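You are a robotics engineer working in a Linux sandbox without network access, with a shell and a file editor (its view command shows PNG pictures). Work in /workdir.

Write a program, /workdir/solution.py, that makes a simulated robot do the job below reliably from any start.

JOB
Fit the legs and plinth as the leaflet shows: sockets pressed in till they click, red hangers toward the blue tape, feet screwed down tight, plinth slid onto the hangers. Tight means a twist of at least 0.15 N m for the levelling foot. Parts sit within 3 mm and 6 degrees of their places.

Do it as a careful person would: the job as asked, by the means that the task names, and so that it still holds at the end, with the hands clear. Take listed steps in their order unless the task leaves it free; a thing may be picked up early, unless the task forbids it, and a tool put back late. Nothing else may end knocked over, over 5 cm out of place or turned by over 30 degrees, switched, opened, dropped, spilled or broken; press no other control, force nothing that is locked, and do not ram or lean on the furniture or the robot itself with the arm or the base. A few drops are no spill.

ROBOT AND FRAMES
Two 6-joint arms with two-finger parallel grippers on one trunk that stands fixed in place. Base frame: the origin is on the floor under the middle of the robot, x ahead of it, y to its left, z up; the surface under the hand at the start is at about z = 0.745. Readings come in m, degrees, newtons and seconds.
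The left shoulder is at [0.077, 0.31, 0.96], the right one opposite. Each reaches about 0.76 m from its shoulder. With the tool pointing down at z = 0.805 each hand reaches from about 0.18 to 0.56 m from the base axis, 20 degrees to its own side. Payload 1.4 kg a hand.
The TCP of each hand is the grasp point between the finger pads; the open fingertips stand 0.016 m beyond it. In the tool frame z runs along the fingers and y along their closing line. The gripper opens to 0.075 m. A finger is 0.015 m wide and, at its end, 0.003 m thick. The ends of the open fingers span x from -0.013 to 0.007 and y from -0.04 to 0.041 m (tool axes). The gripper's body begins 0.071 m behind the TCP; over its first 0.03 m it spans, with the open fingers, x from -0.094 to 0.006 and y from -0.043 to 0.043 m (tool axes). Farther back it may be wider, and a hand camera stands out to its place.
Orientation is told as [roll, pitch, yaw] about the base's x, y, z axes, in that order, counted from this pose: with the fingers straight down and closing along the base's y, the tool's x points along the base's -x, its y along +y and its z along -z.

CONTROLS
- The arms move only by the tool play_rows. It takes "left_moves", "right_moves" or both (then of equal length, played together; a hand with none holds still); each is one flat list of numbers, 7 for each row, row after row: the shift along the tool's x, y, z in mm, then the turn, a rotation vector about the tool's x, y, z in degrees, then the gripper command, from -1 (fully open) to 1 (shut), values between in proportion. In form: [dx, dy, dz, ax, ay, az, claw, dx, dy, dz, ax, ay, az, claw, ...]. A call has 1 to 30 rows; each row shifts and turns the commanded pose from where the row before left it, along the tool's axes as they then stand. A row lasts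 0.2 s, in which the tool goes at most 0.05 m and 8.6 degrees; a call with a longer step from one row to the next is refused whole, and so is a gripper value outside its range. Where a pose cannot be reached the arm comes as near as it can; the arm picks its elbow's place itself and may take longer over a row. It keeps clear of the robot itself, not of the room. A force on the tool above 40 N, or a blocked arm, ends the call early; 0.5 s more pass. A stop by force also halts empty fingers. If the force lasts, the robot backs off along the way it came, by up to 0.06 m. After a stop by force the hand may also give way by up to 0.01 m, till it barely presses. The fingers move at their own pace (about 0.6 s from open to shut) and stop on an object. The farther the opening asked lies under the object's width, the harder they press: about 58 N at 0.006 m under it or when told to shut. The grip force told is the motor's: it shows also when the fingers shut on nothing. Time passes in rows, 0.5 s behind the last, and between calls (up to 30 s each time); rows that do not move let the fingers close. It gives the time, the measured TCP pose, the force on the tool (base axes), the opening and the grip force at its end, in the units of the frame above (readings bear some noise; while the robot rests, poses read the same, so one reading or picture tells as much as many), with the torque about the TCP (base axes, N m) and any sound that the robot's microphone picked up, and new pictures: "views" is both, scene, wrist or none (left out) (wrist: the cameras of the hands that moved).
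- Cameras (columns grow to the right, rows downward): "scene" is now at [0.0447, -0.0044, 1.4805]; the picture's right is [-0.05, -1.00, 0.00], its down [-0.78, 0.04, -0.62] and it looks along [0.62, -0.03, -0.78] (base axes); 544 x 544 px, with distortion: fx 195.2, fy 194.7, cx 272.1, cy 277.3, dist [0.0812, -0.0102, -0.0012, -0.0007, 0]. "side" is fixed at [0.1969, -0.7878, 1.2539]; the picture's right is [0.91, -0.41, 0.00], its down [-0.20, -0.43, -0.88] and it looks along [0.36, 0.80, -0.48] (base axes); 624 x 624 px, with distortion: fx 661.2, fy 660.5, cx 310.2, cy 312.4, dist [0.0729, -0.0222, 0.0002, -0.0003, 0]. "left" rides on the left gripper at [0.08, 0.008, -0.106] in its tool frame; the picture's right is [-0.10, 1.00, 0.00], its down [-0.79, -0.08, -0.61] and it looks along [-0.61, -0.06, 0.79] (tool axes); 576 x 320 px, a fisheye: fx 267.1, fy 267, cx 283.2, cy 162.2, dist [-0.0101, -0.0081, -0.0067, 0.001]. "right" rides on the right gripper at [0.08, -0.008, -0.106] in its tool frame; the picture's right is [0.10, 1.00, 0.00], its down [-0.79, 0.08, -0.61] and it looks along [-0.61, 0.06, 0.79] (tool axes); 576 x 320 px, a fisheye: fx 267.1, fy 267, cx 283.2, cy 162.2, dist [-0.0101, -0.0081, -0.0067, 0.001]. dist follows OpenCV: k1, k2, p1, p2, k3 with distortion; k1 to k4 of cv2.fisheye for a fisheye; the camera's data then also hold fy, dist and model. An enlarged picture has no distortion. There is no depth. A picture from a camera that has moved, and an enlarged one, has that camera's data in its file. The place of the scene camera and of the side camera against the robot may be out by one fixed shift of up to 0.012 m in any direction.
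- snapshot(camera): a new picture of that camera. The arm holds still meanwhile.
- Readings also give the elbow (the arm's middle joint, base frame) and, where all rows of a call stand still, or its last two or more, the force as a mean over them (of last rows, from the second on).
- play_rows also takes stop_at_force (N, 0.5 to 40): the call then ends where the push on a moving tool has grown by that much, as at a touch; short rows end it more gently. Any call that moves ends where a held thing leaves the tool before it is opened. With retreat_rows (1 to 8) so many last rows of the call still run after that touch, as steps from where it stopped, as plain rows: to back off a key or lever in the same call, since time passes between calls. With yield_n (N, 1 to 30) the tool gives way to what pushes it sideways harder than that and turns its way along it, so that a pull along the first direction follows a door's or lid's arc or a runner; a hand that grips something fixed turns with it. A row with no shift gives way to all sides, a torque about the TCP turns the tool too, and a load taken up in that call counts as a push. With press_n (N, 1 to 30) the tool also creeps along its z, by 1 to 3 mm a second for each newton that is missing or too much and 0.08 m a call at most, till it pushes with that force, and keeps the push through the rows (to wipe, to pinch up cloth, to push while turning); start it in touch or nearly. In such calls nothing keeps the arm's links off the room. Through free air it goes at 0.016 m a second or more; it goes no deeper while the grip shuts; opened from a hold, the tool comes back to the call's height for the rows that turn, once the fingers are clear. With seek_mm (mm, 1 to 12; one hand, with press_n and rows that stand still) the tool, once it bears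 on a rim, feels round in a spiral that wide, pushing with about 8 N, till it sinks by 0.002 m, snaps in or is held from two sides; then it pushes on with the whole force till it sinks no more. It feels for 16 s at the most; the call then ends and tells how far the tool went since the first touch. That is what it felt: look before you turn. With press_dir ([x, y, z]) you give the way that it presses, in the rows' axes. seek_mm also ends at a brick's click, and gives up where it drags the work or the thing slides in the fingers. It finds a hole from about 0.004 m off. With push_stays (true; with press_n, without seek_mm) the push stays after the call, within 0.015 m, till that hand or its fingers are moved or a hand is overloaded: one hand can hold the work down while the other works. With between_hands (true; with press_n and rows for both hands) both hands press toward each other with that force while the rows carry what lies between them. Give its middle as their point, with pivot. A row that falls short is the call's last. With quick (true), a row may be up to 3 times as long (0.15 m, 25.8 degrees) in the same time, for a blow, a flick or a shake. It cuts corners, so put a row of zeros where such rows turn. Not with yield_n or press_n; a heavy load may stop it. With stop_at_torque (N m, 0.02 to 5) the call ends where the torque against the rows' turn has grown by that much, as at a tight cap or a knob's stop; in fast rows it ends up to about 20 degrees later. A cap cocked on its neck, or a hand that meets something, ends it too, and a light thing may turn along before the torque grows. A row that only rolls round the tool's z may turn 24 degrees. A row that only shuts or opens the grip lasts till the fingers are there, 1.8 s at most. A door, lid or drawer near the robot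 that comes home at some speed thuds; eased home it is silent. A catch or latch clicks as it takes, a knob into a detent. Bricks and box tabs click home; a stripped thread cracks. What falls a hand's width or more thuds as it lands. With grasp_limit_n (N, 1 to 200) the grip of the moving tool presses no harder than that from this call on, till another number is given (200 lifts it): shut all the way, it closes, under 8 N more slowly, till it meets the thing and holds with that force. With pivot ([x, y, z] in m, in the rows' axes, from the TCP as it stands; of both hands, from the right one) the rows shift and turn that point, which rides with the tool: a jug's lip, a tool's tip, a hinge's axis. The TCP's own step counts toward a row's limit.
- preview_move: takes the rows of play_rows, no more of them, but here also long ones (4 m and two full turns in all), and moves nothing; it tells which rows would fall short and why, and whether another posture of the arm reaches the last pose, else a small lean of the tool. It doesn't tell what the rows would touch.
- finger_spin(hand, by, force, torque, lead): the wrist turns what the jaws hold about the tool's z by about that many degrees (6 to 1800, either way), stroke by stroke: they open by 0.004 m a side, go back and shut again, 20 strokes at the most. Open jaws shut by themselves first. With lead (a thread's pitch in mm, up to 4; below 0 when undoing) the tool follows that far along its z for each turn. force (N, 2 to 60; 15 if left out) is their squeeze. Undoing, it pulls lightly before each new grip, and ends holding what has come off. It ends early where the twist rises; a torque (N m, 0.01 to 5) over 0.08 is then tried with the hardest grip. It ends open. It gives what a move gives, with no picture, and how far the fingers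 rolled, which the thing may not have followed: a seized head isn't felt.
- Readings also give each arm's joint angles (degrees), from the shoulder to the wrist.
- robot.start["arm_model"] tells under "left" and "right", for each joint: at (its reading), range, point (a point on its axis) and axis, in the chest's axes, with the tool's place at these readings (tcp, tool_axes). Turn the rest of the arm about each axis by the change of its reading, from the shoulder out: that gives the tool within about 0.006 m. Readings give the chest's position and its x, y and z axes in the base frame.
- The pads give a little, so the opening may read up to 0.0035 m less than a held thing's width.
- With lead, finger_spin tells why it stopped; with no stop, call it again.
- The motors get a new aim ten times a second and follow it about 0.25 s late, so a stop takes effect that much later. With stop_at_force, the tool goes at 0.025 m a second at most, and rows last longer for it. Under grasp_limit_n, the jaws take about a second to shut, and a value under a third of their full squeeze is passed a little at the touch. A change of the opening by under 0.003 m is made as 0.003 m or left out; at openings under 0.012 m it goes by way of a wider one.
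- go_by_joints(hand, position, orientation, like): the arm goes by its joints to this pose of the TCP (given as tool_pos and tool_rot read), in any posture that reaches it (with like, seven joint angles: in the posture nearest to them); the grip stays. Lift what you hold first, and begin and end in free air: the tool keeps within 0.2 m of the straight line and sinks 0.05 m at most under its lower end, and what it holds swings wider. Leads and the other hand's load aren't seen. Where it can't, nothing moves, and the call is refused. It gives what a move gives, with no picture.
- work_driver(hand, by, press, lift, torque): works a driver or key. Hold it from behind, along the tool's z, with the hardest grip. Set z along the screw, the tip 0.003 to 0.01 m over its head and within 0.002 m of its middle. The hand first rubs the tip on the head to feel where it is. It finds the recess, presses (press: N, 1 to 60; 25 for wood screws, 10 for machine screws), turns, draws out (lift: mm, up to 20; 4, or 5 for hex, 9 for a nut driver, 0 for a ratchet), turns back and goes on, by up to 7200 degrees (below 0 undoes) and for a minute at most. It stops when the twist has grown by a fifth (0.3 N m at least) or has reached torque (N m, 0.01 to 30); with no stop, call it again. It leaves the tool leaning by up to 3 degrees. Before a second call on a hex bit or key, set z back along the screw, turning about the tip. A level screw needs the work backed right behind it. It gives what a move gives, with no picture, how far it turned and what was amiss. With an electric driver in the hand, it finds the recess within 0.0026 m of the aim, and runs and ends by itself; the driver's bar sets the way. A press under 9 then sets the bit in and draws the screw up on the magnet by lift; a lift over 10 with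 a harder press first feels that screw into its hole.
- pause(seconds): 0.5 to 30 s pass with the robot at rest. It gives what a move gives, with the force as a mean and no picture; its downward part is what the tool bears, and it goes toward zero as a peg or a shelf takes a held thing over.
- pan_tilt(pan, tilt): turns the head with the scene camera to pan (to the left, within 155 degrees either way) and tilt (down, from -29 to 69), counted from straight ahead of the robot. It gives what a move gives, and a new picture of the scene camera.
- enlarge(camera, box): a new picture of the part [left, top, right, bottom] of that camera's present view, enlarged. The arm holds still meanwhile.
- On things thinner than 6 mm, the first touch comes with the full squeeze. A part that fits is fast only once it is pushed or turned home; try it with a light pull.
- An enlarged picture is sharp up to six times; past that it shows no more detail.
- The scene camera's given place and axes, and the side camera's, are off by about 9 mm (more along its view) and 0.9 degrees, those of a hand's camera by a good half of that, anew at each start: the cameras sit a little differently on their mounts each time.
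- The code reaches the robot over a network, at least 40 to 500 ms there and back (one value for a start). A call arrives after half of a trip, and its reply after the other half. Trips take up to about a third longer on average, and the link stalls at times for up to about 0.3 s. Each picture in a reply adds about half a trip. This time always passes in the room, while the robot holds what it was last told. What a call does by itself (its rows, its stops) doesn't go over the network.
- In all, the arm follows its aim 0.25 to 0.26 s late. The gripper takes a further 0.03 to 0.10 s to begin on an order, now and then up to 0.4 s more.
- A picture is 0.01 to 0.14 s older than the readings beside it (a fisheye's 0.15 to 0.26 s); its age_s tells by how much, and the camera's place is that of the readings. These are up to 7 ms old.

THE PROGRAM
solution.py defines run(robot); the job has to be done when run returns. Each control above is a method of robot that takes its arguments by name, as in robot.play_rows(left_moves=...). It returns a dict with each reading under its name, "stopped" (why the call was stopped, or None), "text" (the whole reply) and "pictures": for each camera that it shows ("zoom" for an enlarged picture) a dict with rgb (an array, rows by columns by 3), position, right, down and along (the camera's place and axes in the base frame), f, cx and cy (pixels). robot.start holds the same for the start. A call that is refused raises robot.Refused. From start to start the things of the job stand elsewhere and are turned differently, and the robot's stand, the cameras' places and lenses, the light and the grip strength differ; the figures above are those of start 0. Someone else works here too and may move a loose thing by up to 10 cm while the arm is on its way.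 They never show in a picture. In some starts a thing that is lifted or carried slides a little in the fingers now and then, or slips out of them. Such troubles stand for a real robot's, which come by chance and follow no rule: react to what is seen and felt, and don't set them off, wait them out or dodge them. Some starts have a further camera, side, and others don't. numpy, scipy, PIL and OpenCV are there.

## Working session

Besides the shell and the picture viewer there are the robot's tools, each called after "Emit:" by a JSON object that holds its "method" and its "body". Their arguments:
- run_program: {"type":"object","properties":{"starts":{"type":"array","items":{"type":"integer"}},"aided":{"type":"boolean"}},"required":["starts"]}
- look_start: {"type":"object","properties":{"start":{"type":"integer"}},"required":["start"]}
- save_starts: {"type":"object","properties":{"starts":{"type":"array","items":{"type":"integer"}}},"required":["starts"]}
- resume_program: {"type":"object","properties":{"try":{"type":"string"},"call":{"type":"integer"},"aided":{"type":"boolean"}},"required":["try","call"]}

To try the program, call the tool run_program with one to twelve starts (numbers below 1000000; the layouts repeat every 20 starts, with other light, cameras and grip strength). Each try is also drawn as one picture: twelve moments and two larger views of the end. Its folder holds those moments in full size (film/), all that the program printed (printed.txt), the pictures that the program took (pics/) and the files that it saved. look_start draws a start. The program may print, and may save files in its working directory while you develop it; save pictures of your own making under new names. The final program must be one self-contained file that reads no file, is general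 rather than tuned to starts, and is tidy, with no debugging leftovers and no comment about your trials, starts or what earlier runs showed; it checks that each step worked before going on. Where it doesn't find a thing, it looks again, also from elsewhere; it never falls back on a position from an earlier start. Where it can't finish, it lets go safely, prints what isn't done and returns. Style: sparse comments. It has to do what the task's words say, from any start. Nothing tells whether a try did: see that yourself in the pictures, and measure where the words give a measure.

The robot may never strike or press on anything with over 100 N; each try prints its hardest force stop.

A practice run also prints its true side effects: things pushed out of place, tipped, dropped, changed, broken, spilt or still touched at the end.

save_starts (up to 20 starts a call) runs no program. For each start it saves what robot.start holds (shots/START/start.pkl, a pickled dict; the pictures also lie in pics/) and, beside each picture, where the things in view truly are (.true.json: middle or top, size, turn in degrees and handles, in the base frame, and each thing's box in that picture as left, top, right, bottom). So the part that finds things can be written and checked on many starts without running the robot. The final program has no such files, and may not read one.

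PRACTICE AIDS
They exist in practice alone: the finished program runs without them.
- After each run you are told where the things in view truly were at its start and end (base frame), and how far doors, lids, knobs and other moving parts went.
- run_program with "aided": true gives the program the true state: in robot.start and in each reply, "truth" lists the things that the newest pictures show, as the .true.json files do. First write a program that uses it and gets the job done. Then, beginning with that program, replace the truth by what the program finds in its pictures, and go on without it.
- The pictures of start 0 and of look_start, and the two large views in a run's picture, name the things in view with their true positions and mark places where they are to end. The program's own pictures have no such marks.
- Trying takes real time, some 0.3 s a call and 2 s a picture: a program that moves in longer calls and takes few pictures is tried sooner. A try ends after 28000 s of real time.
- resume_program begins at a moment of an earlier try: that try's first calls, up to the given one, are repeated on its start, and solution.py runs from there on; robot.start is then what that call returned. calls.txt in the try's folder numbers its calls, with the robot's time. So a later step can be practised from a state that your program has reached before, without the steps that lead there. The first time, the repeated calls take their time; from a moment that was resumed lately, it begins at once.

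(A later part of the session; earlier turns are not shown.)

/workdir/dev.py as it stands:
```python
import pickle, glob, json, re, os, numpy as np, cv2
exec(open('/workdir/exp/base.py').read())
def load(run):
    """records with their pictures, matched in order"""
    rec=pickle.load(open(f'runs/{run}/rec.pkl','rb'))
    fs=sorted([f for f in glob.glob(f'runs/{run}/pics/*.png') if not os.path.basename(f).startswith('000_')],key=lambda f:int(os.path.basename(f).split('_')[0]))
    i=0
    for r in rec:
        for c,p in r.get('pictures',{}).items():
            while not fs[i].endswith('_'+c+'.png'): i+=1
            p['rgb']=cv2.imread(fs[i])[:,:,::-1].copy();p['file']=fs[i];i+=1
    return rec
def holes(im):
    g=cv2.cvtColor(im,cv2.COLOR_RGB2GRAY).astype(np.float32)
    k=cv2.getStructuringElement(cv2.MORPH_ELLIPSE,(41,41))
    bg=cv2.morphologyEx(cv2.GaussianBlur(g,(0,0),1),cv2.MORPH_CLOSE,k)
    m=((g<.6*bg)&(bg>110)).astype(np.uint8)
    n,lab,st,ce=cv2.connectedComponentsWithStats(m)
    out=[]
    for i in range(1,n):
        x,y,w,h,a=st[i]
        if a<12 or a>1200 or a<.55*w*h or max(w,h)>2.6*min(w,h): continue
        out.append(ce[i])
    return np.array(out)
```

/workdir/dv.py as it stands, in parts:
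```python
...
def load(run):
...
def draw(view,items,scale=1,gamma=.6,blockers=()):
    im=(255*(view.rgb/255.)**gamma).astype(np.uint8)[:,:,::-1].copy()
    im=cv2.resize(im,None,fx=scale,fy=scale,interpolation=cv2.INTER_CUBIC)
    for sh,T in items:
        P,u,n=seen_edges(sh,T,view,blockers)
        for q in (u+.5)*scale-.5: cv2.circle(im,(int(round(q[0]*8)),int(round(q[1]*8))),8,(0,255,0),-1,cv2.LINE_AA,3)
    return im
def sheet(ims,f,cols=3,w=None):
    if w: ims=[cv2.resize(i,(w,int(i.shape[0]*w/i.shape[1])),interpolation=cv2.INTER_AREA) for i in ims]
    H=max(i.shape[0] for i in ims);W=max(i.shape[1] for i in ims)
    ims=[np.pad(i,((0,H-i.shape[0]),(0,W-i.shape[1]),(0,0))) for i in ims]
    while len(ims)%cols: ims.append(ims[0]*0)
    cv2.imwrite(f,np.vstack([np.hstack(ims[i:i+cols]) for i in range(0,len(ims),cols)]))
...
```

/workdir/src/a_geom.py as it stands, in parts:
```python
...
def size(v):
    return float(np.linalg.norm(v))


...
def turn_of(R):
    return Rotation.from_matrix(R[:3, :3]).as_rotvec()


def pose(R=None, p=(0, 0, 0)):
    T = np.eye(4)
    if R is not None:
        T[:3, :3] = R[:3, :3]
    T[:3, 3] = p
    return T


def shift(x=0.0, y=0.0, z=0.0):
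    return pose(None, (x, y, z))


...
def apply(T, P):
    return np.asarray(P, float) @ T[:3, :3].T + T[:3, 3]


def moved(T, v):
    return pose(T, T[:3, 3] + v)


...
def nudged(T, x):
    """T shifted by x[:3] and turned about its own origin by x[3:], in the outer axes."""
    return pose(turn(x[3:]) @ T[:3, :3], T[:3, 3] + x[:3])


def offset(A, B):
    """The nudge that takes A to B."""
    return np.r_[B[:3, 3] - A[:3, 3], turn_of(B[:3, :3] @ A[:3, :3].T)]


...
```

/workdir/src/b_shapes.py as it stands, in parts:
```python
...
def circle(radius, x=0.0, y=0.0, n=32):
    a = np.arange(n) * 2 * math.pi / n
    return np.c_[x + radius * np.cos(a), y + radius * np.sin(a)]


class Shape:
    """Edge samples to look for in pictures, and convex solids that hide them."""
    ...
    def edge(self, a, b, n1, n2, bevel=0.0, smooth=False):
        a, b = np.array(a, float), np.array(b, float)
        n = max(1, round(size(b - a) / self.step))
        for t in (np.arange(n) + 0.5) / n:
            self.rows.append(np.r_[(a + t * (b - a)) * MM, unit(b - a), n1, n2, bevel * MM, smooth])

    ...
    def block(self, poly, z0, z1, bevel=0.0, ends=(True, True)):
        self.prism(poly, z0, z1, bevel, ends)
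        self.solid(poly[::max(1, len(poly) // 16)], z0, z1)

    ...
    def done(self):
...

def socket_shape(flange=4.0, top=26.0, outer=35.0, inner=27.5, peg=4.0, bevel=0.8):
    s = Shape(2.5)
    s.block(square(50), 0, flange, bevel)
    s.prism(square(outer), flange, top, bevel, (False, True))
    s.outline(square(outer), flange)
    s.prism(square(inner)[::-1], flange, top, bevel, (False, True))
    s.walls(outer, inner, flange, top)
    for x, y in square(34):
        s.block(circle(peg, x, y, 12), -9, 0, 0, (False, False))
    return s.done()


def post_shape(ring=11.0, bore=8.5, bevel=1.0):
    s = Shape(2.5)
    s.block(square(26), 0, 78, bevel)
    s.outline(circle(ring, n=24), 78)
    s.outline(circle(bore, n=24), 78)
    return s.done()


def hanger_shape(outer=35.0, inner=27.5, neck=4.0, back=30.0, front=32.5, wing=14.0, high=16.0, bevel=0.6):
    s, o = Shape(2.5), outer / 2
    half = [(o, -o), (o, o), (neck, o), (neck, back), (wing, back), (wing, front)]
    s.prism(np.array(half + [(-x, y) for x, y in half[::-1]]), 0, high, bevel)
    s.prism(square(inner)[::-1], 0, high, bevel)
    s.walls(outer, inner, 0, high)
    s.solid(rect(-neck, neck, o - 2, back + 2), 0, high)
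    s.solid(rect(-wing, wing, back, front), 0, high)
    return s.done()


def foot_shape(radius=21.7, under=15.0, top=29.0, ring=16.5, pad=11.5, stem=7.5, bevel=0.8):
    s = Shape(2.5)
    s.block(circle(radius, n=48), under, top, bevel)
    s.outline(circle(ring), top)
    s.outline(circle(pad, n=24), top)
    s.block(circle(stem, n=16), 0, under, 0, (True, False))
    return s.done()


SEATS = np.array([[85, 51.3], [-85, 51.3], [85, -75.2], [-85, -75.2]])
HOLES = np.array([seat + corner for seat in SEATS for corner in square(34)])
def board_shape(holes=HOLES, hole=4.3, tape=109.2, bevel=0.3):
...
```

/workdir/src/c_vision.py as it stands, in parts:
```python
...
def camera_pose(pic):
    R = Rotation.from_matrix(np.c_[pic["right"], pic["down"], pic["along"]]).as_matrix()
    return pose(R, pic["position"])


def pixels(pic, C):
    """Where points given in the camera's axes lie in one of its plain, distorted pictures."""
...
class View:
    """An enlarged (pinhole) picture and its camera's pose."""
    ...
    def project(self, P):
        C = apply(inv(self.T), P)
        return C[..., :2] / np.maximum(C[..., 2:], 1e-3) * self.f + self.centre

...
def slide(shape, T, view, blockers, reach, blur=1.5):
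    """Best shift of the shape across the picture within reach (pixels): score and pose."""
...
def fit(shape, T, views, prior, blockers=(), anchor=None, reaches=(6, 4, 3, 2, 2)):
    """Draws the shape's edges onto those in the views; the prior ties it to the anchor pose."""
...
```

View /tmp/a.png

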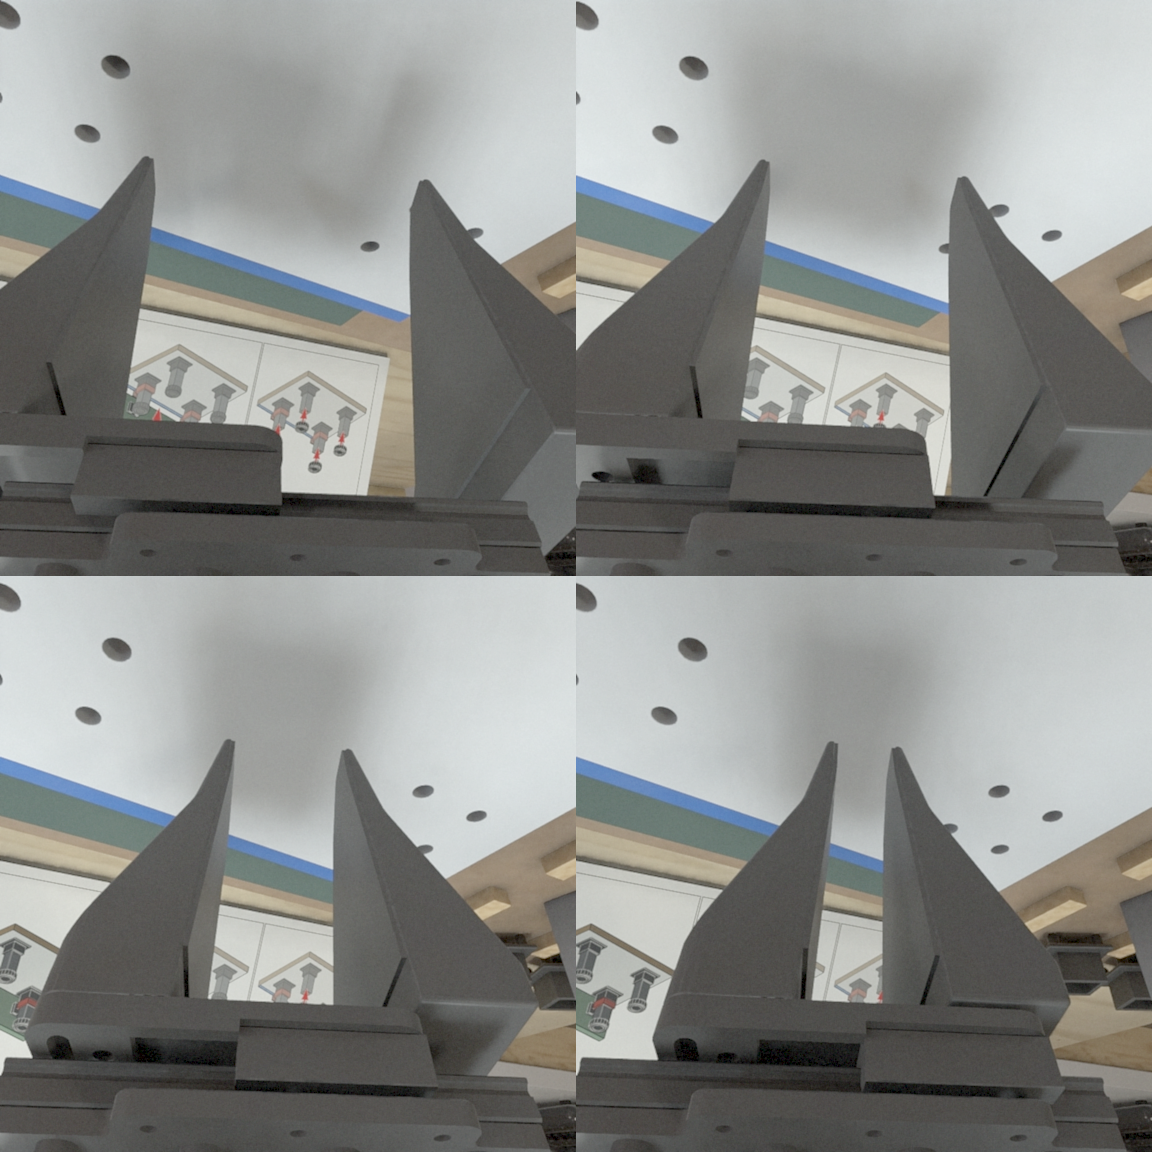

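```bash
cd /workdir; cat > t10.py <<'E'
from dv import *
rec=load('008_start0')
obs=[]
for i,r in enumerate(rec):
    if r['tag']=='fw':
        m=rec[i-1];p=r['pictures']['zoom']
        T=pose(Rotation.from_euler('xyz',m['right_tool_rot'],degrees=True).as_matrix()@np.diag([-1.,1,-1]),m['right_tool_pos'])
        obs.append((View(p,inv(T)@camera_pose(p)),m['right_width']))
        print(m['right_width'],obs[-1][0].T[:3,3])
# hand-picked silhouette corners in views 0..3: left tip, right tip, left knee, right knee
pts={'tipL':[(149,157),(766-576,160),(231,739-576),(834-576,742-576)],'tipR':[(424,180),(962-576,177),(346,749-576),(896-576,747-576)],
'kneeL':[(98,213),(721-576,216),(194,801-576),(803-576,801-576)],'kneeR':[(470,241),(1006-576,238),(384,809-576),(930-576,807-576)],
'backL':[(155,190),(769-576,192),None,None],'backR':[(410,210),(950-576,208),(337,781-576),(887-576,779-576)],
'k2L':[None,(581-576,338),(84,915-576),(694-576,918-576)],'k2R':[None,None,(521,964-576),(1058-576,962-576)],
'hypL':[(127,400),(745-576,400),None,None],'hypR':[(413,480),(950-576,480),(335,990-576),(883-576,990-576)]}
for k,u in pts.items():
    s=-1 if k[-1]=='L' else 1
    def res(x): return np.concatenate([v.project(np.array([x[0]*MM,x[1]*MM+s*w/2,x[2]*MM]))-q for (v,w),q in zip(obs,u) if q])
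    r=least_squares(res,[0,0,0]);print(k,r.x,np.abs(r.fun).max())
v=obs[0][0];im=draw(v,[],1)
sheet([cv2.resize(im[140:260,80:200],None,fx=5,fy=5,interpolation=cv2.INTER_CUBIC),cv2.resize(im[160:280,380:500],None,fx=5,fy=5,interpolation=cv2.INTER_CUBIC)],'/tmp/a.png',2)
E
python3 t10.py
```

```text
0.075 [ 0.0797 -0.0077 -0.1072]
0.053 [ 0.0796 -0.0079 -0.1074]
0.03 [ 0.0795 -0.0077 -0.1072]
0.015 [ 0.0795 -0.0076 -0.1072]
0.0747 [ 0.0799 -0.0078 -0.1074]
tipL [ 7.0486  0.0284 14.1611] 0.3913070490561381
tipR [ 5.6496  2.6034 16.5076] 0.37445614163931396
kneeL [  6.4864  -6.3057 -12.6539] 3.169685696412074
kneeR [ 2.8746 10.4356 -6.7695] 1.0629324701593532
backL [-5.9167  0.2477 17.5837] 0.4382453598678353
backR [-6.3465  1.8559 17.8348] 1.0155344582898067
k2L [  9.8303 -20.4484 -51.7377] 7.049745257679575
k2R [  2.3384  29.6923 -50.4539] 0.22441989996735856
hypL [-42.8059  -0.1373 -28.1404] 1.0507171673389166
hypR [-48.8727   3.5197 -34.8493] 32.301665757086084
```

View /tmp/a.png

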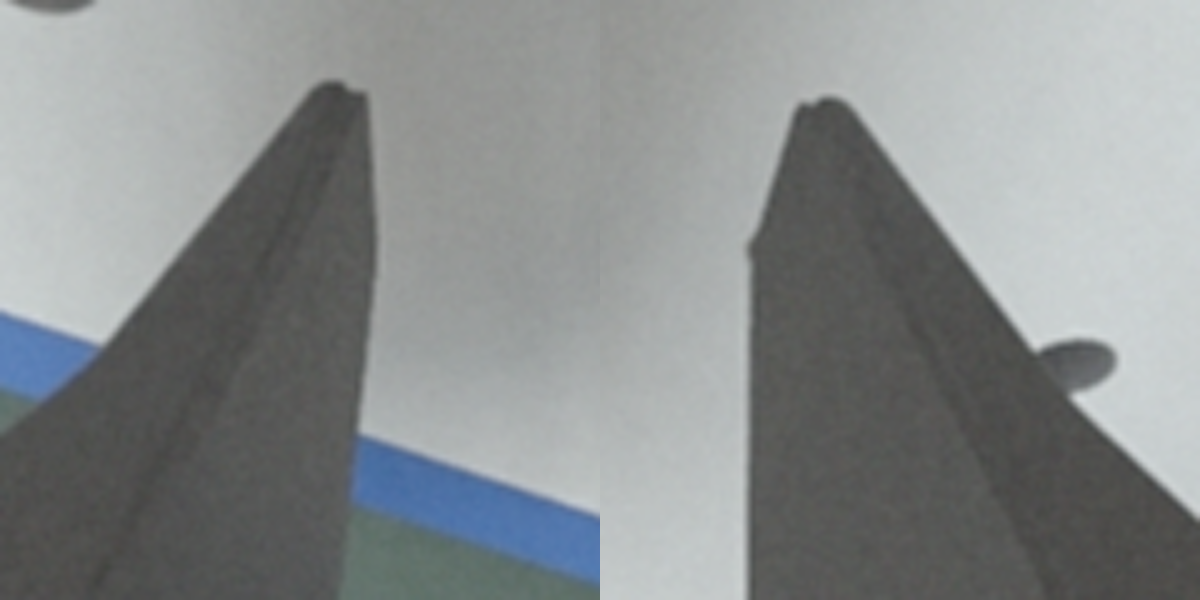

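```bash
cd /workdir; python3 - <<'E'
import pickle
s=pickle.load(open('shots/0/start.pkl','rb'))
for j in s['arm_model']['left']['joints'] if 'joints' in s['arm_model']['left'] else s['arm_model']['left'].items(): print(j)
print([k for k in s])
print({k:v for k,v in s['pictures']['left'].items() if k!='rgb'})
E
cat exp/e3.py exp/e4.py; python3 t3.py 004_start0 004_start8; ls runs/008_start0; head -20 runs/008_start0/calls.txt | cut -c1-200
```

```text
('at', [-31.23, 5.25, 0.0, 99.98, 74.29, 90.76, -31.21])
('range', [[-148.0, 173.0], [-88.0, 118.0], [0.0, 0.0], [2.0, 175.0], [-88.0, 88.0], [2.0, 178.0], [-118.0, 118.0]])
('point', [[0.06, 0.3, -0.0409], [0.0771, 0.3103, 0.0], [0.0771, 0.3103, 0.0], [0.0978, 0.3229, 0.2629], [0.3134, 0.4536, 0.2564], [0.3477, 0.4744, 0.1827], [0.3139, 0.4545, 0.1471]])
('axis', [[0.0, 0.0, -1.0], [-0.5185, 0.8551, 0.0], [0.0, 0.0, 0.0], [-0.5185, 0.8551, 0.0], [-0.5185, 0.8551, 0.0], [0.8551, 0.5185, 0.0082], [-0.0002, -0.0156, 0.9999]])
('slides', [False, False, False, False, False, False, False])
('tcp', [0.2699, 0.4565, 0.0161])
('tool_axes', [[-1.0, -0.0004, -0.0002], [-0.0004, 0.9999, 0.0156], [0.0002, 0.0156, -0.9999]])
['stopped', 'text', 'clock', 'left_tool_pos', 'left_tool_rot', 'left_ft_force', 'left_ft_torque', 'left_width', 'left_grip_force', 'left_joint angles', 'left_elbow', 'right_tool_pos', 'right_tool_rot', 'right_ft_force', 'right_ft_torque', 'right_width', 'right_grip_force', 'right_joint angles', 'right_elbow', 'chest position', 'chest axes', 'head pan, tilt', 'pictures', 'arm_model']
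{'position': array([0.1909, 0.4633, 1.0818]), 'right': array([0.0974, 0.9952, 0.0149]), 'down': array([ 0.7864, -0.0861,  0.6116]), 'along': array([ 0.61  , -0.0478, -0.791 ]), 'f': 267.1, 'cx': 283.2, 'cy': 162.2, 'fy': 267.0, 'dist': array([-0.0101, -0.0081, -0.0067,  0.001 ]), 'model': 'fisheye', 'age_s': 0.237}
def run(robot):
    b=Bot(robot)
    b.go('left',[.1,.53,.98],ori(80));b.go('right',[.1,-.53,.98],ori(-80))
    r=robot.snapshot(camera='side');b.keep(r,'side');sc=r['pictures']['side']
    for t in r['truth']:
        c=np.array(t['centre']);s=np.array(t['size'])
        if np.linalg.norm(c-sc['position'])>.95 and 'floor' not in t['name'] and 'plinth'!=t['name'][-6:]: continue
        u=proj(sc,c)[0];w=max(52,s.max()*.6*sc['f']/np.linalg.norm(c-sc['position']))
        if min(u)<10 or max(u)>614: continue
        u=np.clip(u,w,624-w)
        b.zoom('side',[u[0]-w,u[1]-w,u[0]+w,u[1]+w],t)
    b.save()
def run(robot):
    b=Bot(robot)
    b.go('left',[.1,.53,.98],ori(80));b.go('right',[.1,-.53,.98],ori(-80))
    r=robot.snapshot(camera='scene');b.keep(r,'scene');sc=r['pictures']['scene']
    c=np.array([t for t in r['truth'] if 'floor' in t['name']][0]['centre'])
    u=proj(sc,[[c[0]+a,c[1]+d,z] for a in(-.28,.27) for d in(-.6,.6) for z in(.745,.85)])
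    lo,hi=u.min(0),u.max(0);w=sc['f']*.5
    n=np.ceil((hi-lo)/(w*.95)).astype(int)
    for j in range(n[1]):
        for i in range(n[0]):
            m=lo+(hi-lo)*(np.array([i,j])+.5)/n;m=np.clip(m,w/2,544-w/2)
            b.zoom('scene',[*(m-w/2),*(m+w/2)],'tile')
    b.save()
left mount [ 0.0793  0.0087 -0.1056] [0.0004 0.0002 0.0003]
right mount [ 0.0795 -0.0077 -0.1074] [0.0003 0.0002 0.0002]
004_start0 0 rms px 1.1911298342139165 board [-6.1221  2.8442  0.6639]
[[ 0.67  0.18  0.41  1.42 -1.07 -0.57 -0.05 -0.81  0.03 -2.26 -0.8  -0.99  0.   -0.   -0.    0.   -0.    0.  ]
 [ 0.05  0.64 -0.37  0.48  1.92 -3.32 -0.82 -0.51  0.12  2.88 -3.53 -2.18  0.    0.    0.    0.    0.    0.  ]]
 tcp resid mad [1.337  1.1137 1.311  0.4193 0.3944 0.1228] max [4.3091 4.8285 1.9621 0.7643 1.1377 0.3923]
004_start0 1 rms px 1.055885599998321 board [-7.6658  0.7391  0.411 ]
[[ 0.45 -1.98  1.62  0.95 -1.12 -0.52 -0.13 -0.47  0.06 -3.37 -1.13  1.9  -0.   -0.31  0.18 -0.66 -0.8  -1.29]
 [-0.06 -2.26  2.22  0.03  1.89 -3.27 -0.82 -0.35  0.13  1.76 -3.49  1.13 -0.   -0.37  0.42 -0.55 -1.9   1.06]]
 tcp resid mad [1.3291 1.6433 0.721  0.4611 0.3404 0.1827] max [3.4913 5.0066 1.9976 1.0399 1.0094 0.4449]
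left mount [ 0.079   0.0073 -0.1056] [0.0003 0.0003 0.0002]
right mount [ 0.0775 -0.0074 -0.1052] [0.0003 0.0002 0.0002]
004_start8 0 rms px 1.0322943340683326 board [ 1.7535 12.7415  1.8864]
[[ 1.76  0.07  0.42  1.35 -0.3   3.87  0.22 -0.1  -0.05 -6.92  1.86  2.42  0.   -0.   -0.    0.   -0.   -0.  ]
 [ 2.78  0.42 -0.57 -2.53 -2.47  1.2  -0.47 -0.89  0.25 16.66 -2.73 -9.3   0.    0.    0.    0.    0.    0.  ]]
 tcp resid mad [0.9149 0.9004 0.6704 0.2254 0.2827 0.1978] max [2.3578 5.3118 4.9943 0.5021 1.0723 0.5402]
004_start8 1 rms px 0.9671894380892501 board [1.6303 9.7899 1.5812]
[[ 1.52 -0.4   0.97  1.78 -0.35  3.95  0.15 -0.13 -0.04 -7.03  1.77  7.94  0.   -0.03  0.43 -1.41 -1.66 -0.22]
 [ 2.53 -1.39  0.14 -2.97 -2.51  1.23 -0.44 -0.66  0.23 15.1  -2.47 -8.63  0.   -0.23 -0.2   0.43 -0.83 -0.15]]
 tcp resid mad [0.937  0.9293 0.6009 0.2505 0.2049 0.1788] max [2.3947 5.4417 5.3163 0.344  1.184  0.5523]
calls.txt
film
film.png
pics
printed.txt
rec.pkl
solution.py
1 3.4 s play_rows
2 6.9 s play_rows
3 7.1 s enlarge
4 10.7 s play_rows
5 13.3 s play_rows
6 13.5 s enlarge
7 13.8 s enlarge
8 18.1 s play_rows
9 18.2 s enlarge
10 18.5 s enlarge
11 25.2 s play_rows
12 26.5 s play_rows
13 26.6 s enlarge
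14 26.9 s enlarge
15 31.6 s play_rows
16 34.7 s play_rows
17 35.9 s play_rows
18 38.0 s play_rows
19 38.1 s enlarge
20 40.5 s play_rows
```

```bash
cd /workdir; python3 - <<'E'
import re
s=open('src/b_shapes.py').read()
s=s.replace("def socket_shape(flange=4.0, top=26.0, outer=35.0, inner=27.5, peg=4.0, bevel=0.8):","def socket_shape(flange=3.9, top=25.8, outer=34.5, inner=26.5, peg=4.0, bevel=1.35):")
s=s.replace("s.block(circle(peg, x, y, 12), -9, 0, 0, (False, False))","s.block(circle(peg, x, y, 12), -7, 0, 0, (False, False))")
s=s.replace("def post_shape(ring=11.0, bore=8.5, bevel=1.0):","def post_shape(ring=10.8, bore=8.25, bevel=1.7):")
s=s.replace("def hanger_shape(outer=35.0, inner=27.5, neck=4.0, back=30.0, front=32.5, wing=14.0, high=16.0, bevel=0.6):","def hanger_shape(outer=34.9, inner=26.6, neck=4.2, back=29.5, front=32.8, wing=13.8, high=16.0, bevel=1.1):")
s=s.replace("def foot_shape(radius=21.7, under=15.0, top=29.0, ring=16.5, pad=11.5, stem=7.5, bevel=0.8):","def foot_shape(radius=21.2, under=14.0, top=28.8, ring=17.0, pad=12.0, stem=7.5, bevel=2.2):")
s=s.replace('''SEATS = np.array''','''def finger_shape(width, t0=2.8, t1=6.0, t2=23.0, z1=-9.0, zb=17.0, xb=-6.0, xh=-49.0):
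    """The outline of both fingers as the hand's own camera sees it, in the tool's axes."""
    s, ahead = Shape(1.5), np.array([1.0, 0, 0])
    for side in (1, -1):
        back = [(7, t0, 15), (6, t1, z1), (5, t2, -50)]
        pad = [(7, 0, 16), (xb, 0, zb), (xh, 0, -33)]
        for line in (back, pad):
            line = [(x, side * (width / MM / 2 + y), z) for x, y, z in line]
            for a, b in zip(line, line[1:]):
                s.edge(a, b, ahead, ahead)
    return s.done()


SEATS = np.array''')
open('src/b_shapes.py','w').write(s)
E
cat >> src/c_vision.py <<'E'


def search(shape, guesses, views, prior, blockers=(), reach=12 * MM, keep=3):
    """The best fit from several rough poses, each of which may be off by `reach` across the picture."""
    view = views[0]
    scale = view.f / size(guesses[0][:3, 3] - view.T[:3, 3])
    blur = 1.5 if reach * scale < 40 else 3.0
    slid = sorted((slide(shape, T, view, blockers, reach * scale, blur) for T in guesses), key=lambda s: -s[0])
    fits = [fit(shape, T, views, prior, blockers, reaches=(9, 6, 4, 3, 2, 2)) for _, T in slid[:keep]]
    return max(fits, key=lambda f: f.support * min(1, f.count / 40))


def enlarged(robot, camera, lens, T, points, least):
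    """An enlarged view round the given points, from a camera at pose T."""
    u = pixels(lens, apply(inv(T), points))
    limit = np.array(lens["rgb"].shape[1::-1])
    half = np.minimum(np.maximum(np.ptp(u, axis=0), least), limit) / 2
    middle = np.clip((u.min(0) + u.max(0)) / 2, half, limit - half)
    box = [int(b) for b in (*(middle - half), *(middle + half))]
    return View(robot.enlarge(camera=camera, box=box)["pictures"]["zoom"], T)


def around(points, margin):
    return (np.reshape(points, (-1, 1, 3)) + np.r_[np.eye(3), -np.eye(3)] * margin).reshape(-1, 3)
E
cat > src/d_arm.py <<'E'


# ---------------------------------------------------------------- the arms

SIDE = {"left": 1, "right": -1}
DOWN = np.diag([-1.0, 1, -1, 1])
UPPER_ARM, FOREARM, WRIST_LINK, WRIST_TO_TCP = 0.264, (0.245, 0.06), 0.074, (0.044, 0, 0.1663)
JOINT_LOW, JOINT_HIGH = np.array([-140, -88, 24, -88, -88, -118]), np.array([140, 118, 170, 88, 88, 118])
# Joint offsets and sag (degrees), base shift (mm), camera shift (mm) and turn (degrees).
ERROR_SPREAD = np.array([2, 1, 1, 2.5, 2.5, 3] + [0, 0.3, 0.4, 1, 1.2, 1.2] + [12, 12, 3] + [1] * 3 + [0.5] * 3)


def pointing(p, yaw=0.0, lean=0.0, cant=0.0):
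    """A tool pose that points down, leaning its tip forward by `lean` and leftward by `cant`."""
    return pose(rot("z", yaw) @ rot("y", -lean) @ rot("x", cant) @ DOWN, p)


def links(hand, q):
    """The frames of the six joints, and the tool's."""
    steps = (shift(0.06, 0.3 * SIDE[hand], 0.96) @ rot("z", q[0]), shift(0.02) @ rot("y", q[1]),
             shift(z=UPPER_ARM) @ rot("y", q[2] - 90), shift(FOREARM[0], 0, FOREARM[1]) @ rot("y", q[3] - 90),
             shift(z=-WRIST_LINK) @ rot("x", q[4]), DOWN @ rot("z", q[5]), shift(*WRIST_TO_TCP))
    return list(itertools.accumulate(steps, np.matmul))


def joints(hand, T):
    """Joint angles for one tool pose or a stack of them; beyond reach the elbow is straight."""
    x, y, z, p = (T[..., :3, i] for i in range(4))
    w = p - T[..., :3, :3] @ WRIST_TO_TCP - [0.06, 0.3 * SIDE[hand], 0.96]
    azimuth = np.arctan2(w[..., 1], w[..., 0])
    c, s = np.cos(azimuth), np.sin(azimuth)
    across = [v[..., 1] * c - v[..., 0] * s for v in (x, y, z)]
    lean = np.arctan2(z[..., 0] * c + z[..., 1] * s, -z[..., 2])
    out = np.hypot(w[..., 0], w[..., 1]) - 0.02 - WRIST_LINK * np.sin(lean)
    up = w[..., 2] + WRIST_LINK * np.cos(lean)
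    a, b, d = UPPER_ARM, math.hypot(*FOREARM), np.hypot(out, up)
    shoulder = np.arctan2(out, up) - np.arccos(np.clip((a * a + d * d - b * b) / (2 * a * d), -1, 1))
    elbow = math.atan2(FOREARM[1], FOREARM[0]) + np.arccos(np.clip((d * d - a * a - b * b) / (2 * a * b), -1, 1))
    return np.degrees(np.stack([azimuth, shoulder, elbow, math.pi - lean - shoulder - elbow,
                                np.arcsin(np.clip(across[2], -1, 1)), np.arctan2(across[0], across[1])], -1))


def slack(q):
    """Degrees to the nearest joint limit."""
    return np.minimum(q - JOINT_LOW, JOINT_HIGH - q).min(-1)


def line(A, B, step=30 * MM, degrees=7):
    x = offset(A, B)
    n = max(1, math.ceil(max(size(x[:3]) / step, math.degrees(size(x[3:])) / degrees)))
    return [nudged(A, x * (i + 1) / n) for i in range(n)]


class Arm:
    """One arm. Poses are true ones in the room unless they are called read or ordered."""

    def __init__(self, robot, hand):
        self.robot, self.hand, self.claw = robot, hand, -1.0
        self.errors, self.sightings = np.zeros(len(ERROR_SPREAD)), []
        self.note(robot.start)
        self.ordered, self.lens = self.read, robot.start["pictures"][hand]
        self.mount = inv(self.read) @ camera_pose(self.lens)

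    def note(self, reply):
        R = Rotation.from_euler("xyz", reply[self.hand + "_tool_rot"], degrees=True).as_matrix()
        self.read = pose(R, reply[self.hand + "_tool_pos"]) @ DOWN
        self.width, self.reply = reply[self.hand + "_width"], reply
        self.force = np.array(reply.get(self.hand + "_mean force", reply[self.hand + "_ft_force"]))

    def true(self, read, errors=None):
        e = self.errors if errors is None else errors
        q = joints(self.hand, read)
        frames = links(self.hand, q)
        mass = apply(frames[6], (-0.04, 0, -0.11))
        axes = np.array([F[:3, i] for F, i in zip(frames, (2, 1, 1, 1, 0, 2))])
        arms = mass - np.array([F[:3, 3] for F in frames[:6]])
        lever = axes[:, 0] * arms[:, 1] - axes[:, 1] * arms[:, 0]
        bent = links(self.hand, q + e[:6] + e[6:12] * lever * 10)[6]
        return moved(nudged(read, offset(frames[6], bent)), e[12:15] * MM)

    def aim(self, T):
        """The reading at which the tool truly is at T."""
        read = T
        for _ in range(3):
            read = nudged(read, offset(self.true(read), T))
        return read

    @property
    def pose(self):
        return self.true(self.read)

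    def eye(self, read=None, errors=None):
        e = self.errors if errors is None else errors
        tool = self.true(self.read if read is None else read, e)
        return tool @ nudged(self.mount, np.r_[e[15:18] * MM, np.radians(e[18:])])

    def learn(self, seen, known):
        """Refines the errors from a thing whose pose is known and has just been seen."""
        self.sightings.append((self.read, known @ inv(seen) @ self.eye() @ inv(self.mount)))
        scatter = np.r_[[1.2 * MM] * 3, np.radians([0.3] * 3)]

        def misses(x):
            e = x * ERROR_SPREAD
            return np.concatenate([x] + [offset(self.eye(read, e) @ inv(self.mount), T) / scatter
                                         for read, T in self.sightings])

        start = self.errors / np.maximum(ERROR_SPREAD, 1e-9)
        self.errors = least_squares(misses, start, loss="soft_l1", f_scale=2, max_nfev=12).x * ERROR_SPREAD

    def look(self, points):
        return enlarged(self.robot, self.hand, self.lens, self.eye(), points, 100)

    def play(self, orders, **options):
        """Runs through ordered poses, one a row. Returns why it stopped, if it did."""
        for i in range(0, len(orders), 30):
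            rows = []
            for T in orders[i:i + 30]:
                step, self.ordered = inv(self.ordered) @ T, T
                rows += [*step[:3, 3] / MM, *np.degrees(turn_of(step)), self.claw]
            reply = self.robot.play_rows(**{self.hand + "_moves": [float(v) for v in rows]}, **options)
            self.note(reply)
            if reply["stopped"]:
                self.ordered = self.read
                return reply["stopped"]
        return None

    def swing(self, *stops):
        """Ordered poses that lead through the stops by the joints, where the arm is never out of reach."""
        orders, last = [], self.ordered
        for T in stops:
            goal = self.aim(T)
            a, b = joints(self.hand, last), joints(self.hand, goal)
            for F in (links(self.hand, a + (b - a) * t)[6] for t in np.linspace(0, 1, 2 + int(np.abs(b - a).max() / 6))[1:-1]):
                orders += line(last, F, 45 * MM, 8)
                last = F
            orders += line(last, goal, 45 * MM, 8)
            last = goal
        return orders

    def glide(self, T, step=15 * MM, **options):
        return self.play(line(self.ordered, self.aim(T), step, 6), **options)

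    def settle(self, T, tolerance=1.0 * MM, tries=3):
        """Works off what the soft joints leave between the reading and T."""
        goal = self.aim(T)
        for _ in range(tries):
            miss = offset(self.read, goal)
            if size(miss[:3]) < tolerance and size(miss[3:]) < 12 * tolerance:
                break
            self.play(line(self.ordered, nudged(self.ordered, miss)))

    def grip(self, width, **options):
        self.claw = float(np.clip(1 - width / 0.0375, -1, 1))
        self.play([self.ordered] * 3, **options)
E
cat > build.sh <<'E'
#!/bin/sh
# ./build.sh [extra files] : src/*.py (+ dev extras) -> solution.py
cat src/*.py "$@" > solution.py
python3 -m py_compile solution.py
E
chmod +x build.sh
cat > exp/rec.py <<'E'


import pickle
np.set_printoptions(precision=4, suppress=True, linewidth=200)
class Recorder:
    def __init__(s, robot):
        s._r, s.start, s.Refused, s.rec, s.tag = robot, robot.start, robot.Refused, [], ''
        s._keep('start', {}, robot.start)
    def _keep(s, name, k, r):
        s.rec.append(dict(call=name, args=k, tag=s.tag, **{a: (v if a != 'pictures' else {c: {x: y for x, y in p.items() if x != 'rgb'} for c, p in v.items()}) for a, v in r.items()}))
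    def __getattr__(s, name):
        def f(**k):
            r = getattr(s._r, name)(**k); s._keep(name, k, r); s.last = r
            return r
        return f
    def save(s): pickle.dump(s.rec, open('rec.pkl', 'wb'))
E
cat > exp/e6.py <<'E'
def viewpoint(target, distance, yaw, lean, cant=0):
    T = pointing((0,0,0), yaw, lean, cant)
    return moved(T, target - apply(T, np.array([.08,0,-.106]) + distance*np.array([-.37,0,.93])))
def run(robot):
    r=Recorder(robot)
    arms=[Arm(r,h) for h in SIDE]
    park=lambda a: a.play(a.swing(pointing((.1,.53*SIDE[a.hand],.98),80*SIDE[a.hand])))
    for a in arms: park(a)
    t=[t for t in r.snapshot(camera='scene')['truth'] if 'floor' in t['name']][0]
    B=pose(rot('z',t['yaw']),[*t['centre'][:2],BOARD_Z]);c=B[:3,3]
    lens=r.last['pictures']['scene'];r.tag='sb'
    enlarged(r,'scene',lens,camera_pose(lens),around(apply(B,BOARD.corners),.025),90)
    for a in arms:
        s=SIDE[a.hand]
        for k,(d,yaw,lean,cant,dx,dy) in enumerate([(.3,-25,0,0,-.03,.02),(.24,35,10,0,-.04,.05),(.24,-90,10,0,-.05,0),(.25,-25,32,0,.03,-.03),(.25,-10,5,-25,0,0),(.22,0,0,0,-.04,.04)]):
            T=viewpoint(c+[dx,dy*s,0],d,yaw*s,lean,cant*s)
            print(a.hand,k,T[:3,3],round(slack(joints(a.hand,T))))
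            if slack(joints(a.hand,T))<0: continue
            r.tag='mv';a.play(a.swing(*([pointing((.3,.3*s,1.02))] if k==0 else []),T))
            r.tag='board';a.look(around(apply(B,BOARD.corners),.03))
        for w in(.075,.045,.02):
            r.tag='mv';a.grip(w);r.tag='finger'
            a.look(around(apply(a.pose,[[0,y,z] for y in(-.042,.042) for z in(16*MM,-20*MM)]),.012))
        a.grip(.075);a.play(a.swing(pointing((.3,.3*s,1.02))));park(a)
    r.save()
BOARD=board_shape()
E
./build.sh exp/rec.py exp/e6.py && python3 - <<'E'
import sys;sys.path.insert(0,'/workdir')
from dv import *
for h in SIDE:
    T=pointing((.4,.1,.9),30,20,10);q=joints(h,T);print(q,np.abs(links(h,q)[6]-T).max())
E
```

```text
[-34.2113  33.2239  79.1795  68.2044  22.2609 -66.0985] 2.220446049250313e-16
[47.0926 49.9778 52.0095 56.061   3.8405 16.0701] 2.220446049250313e-16
```

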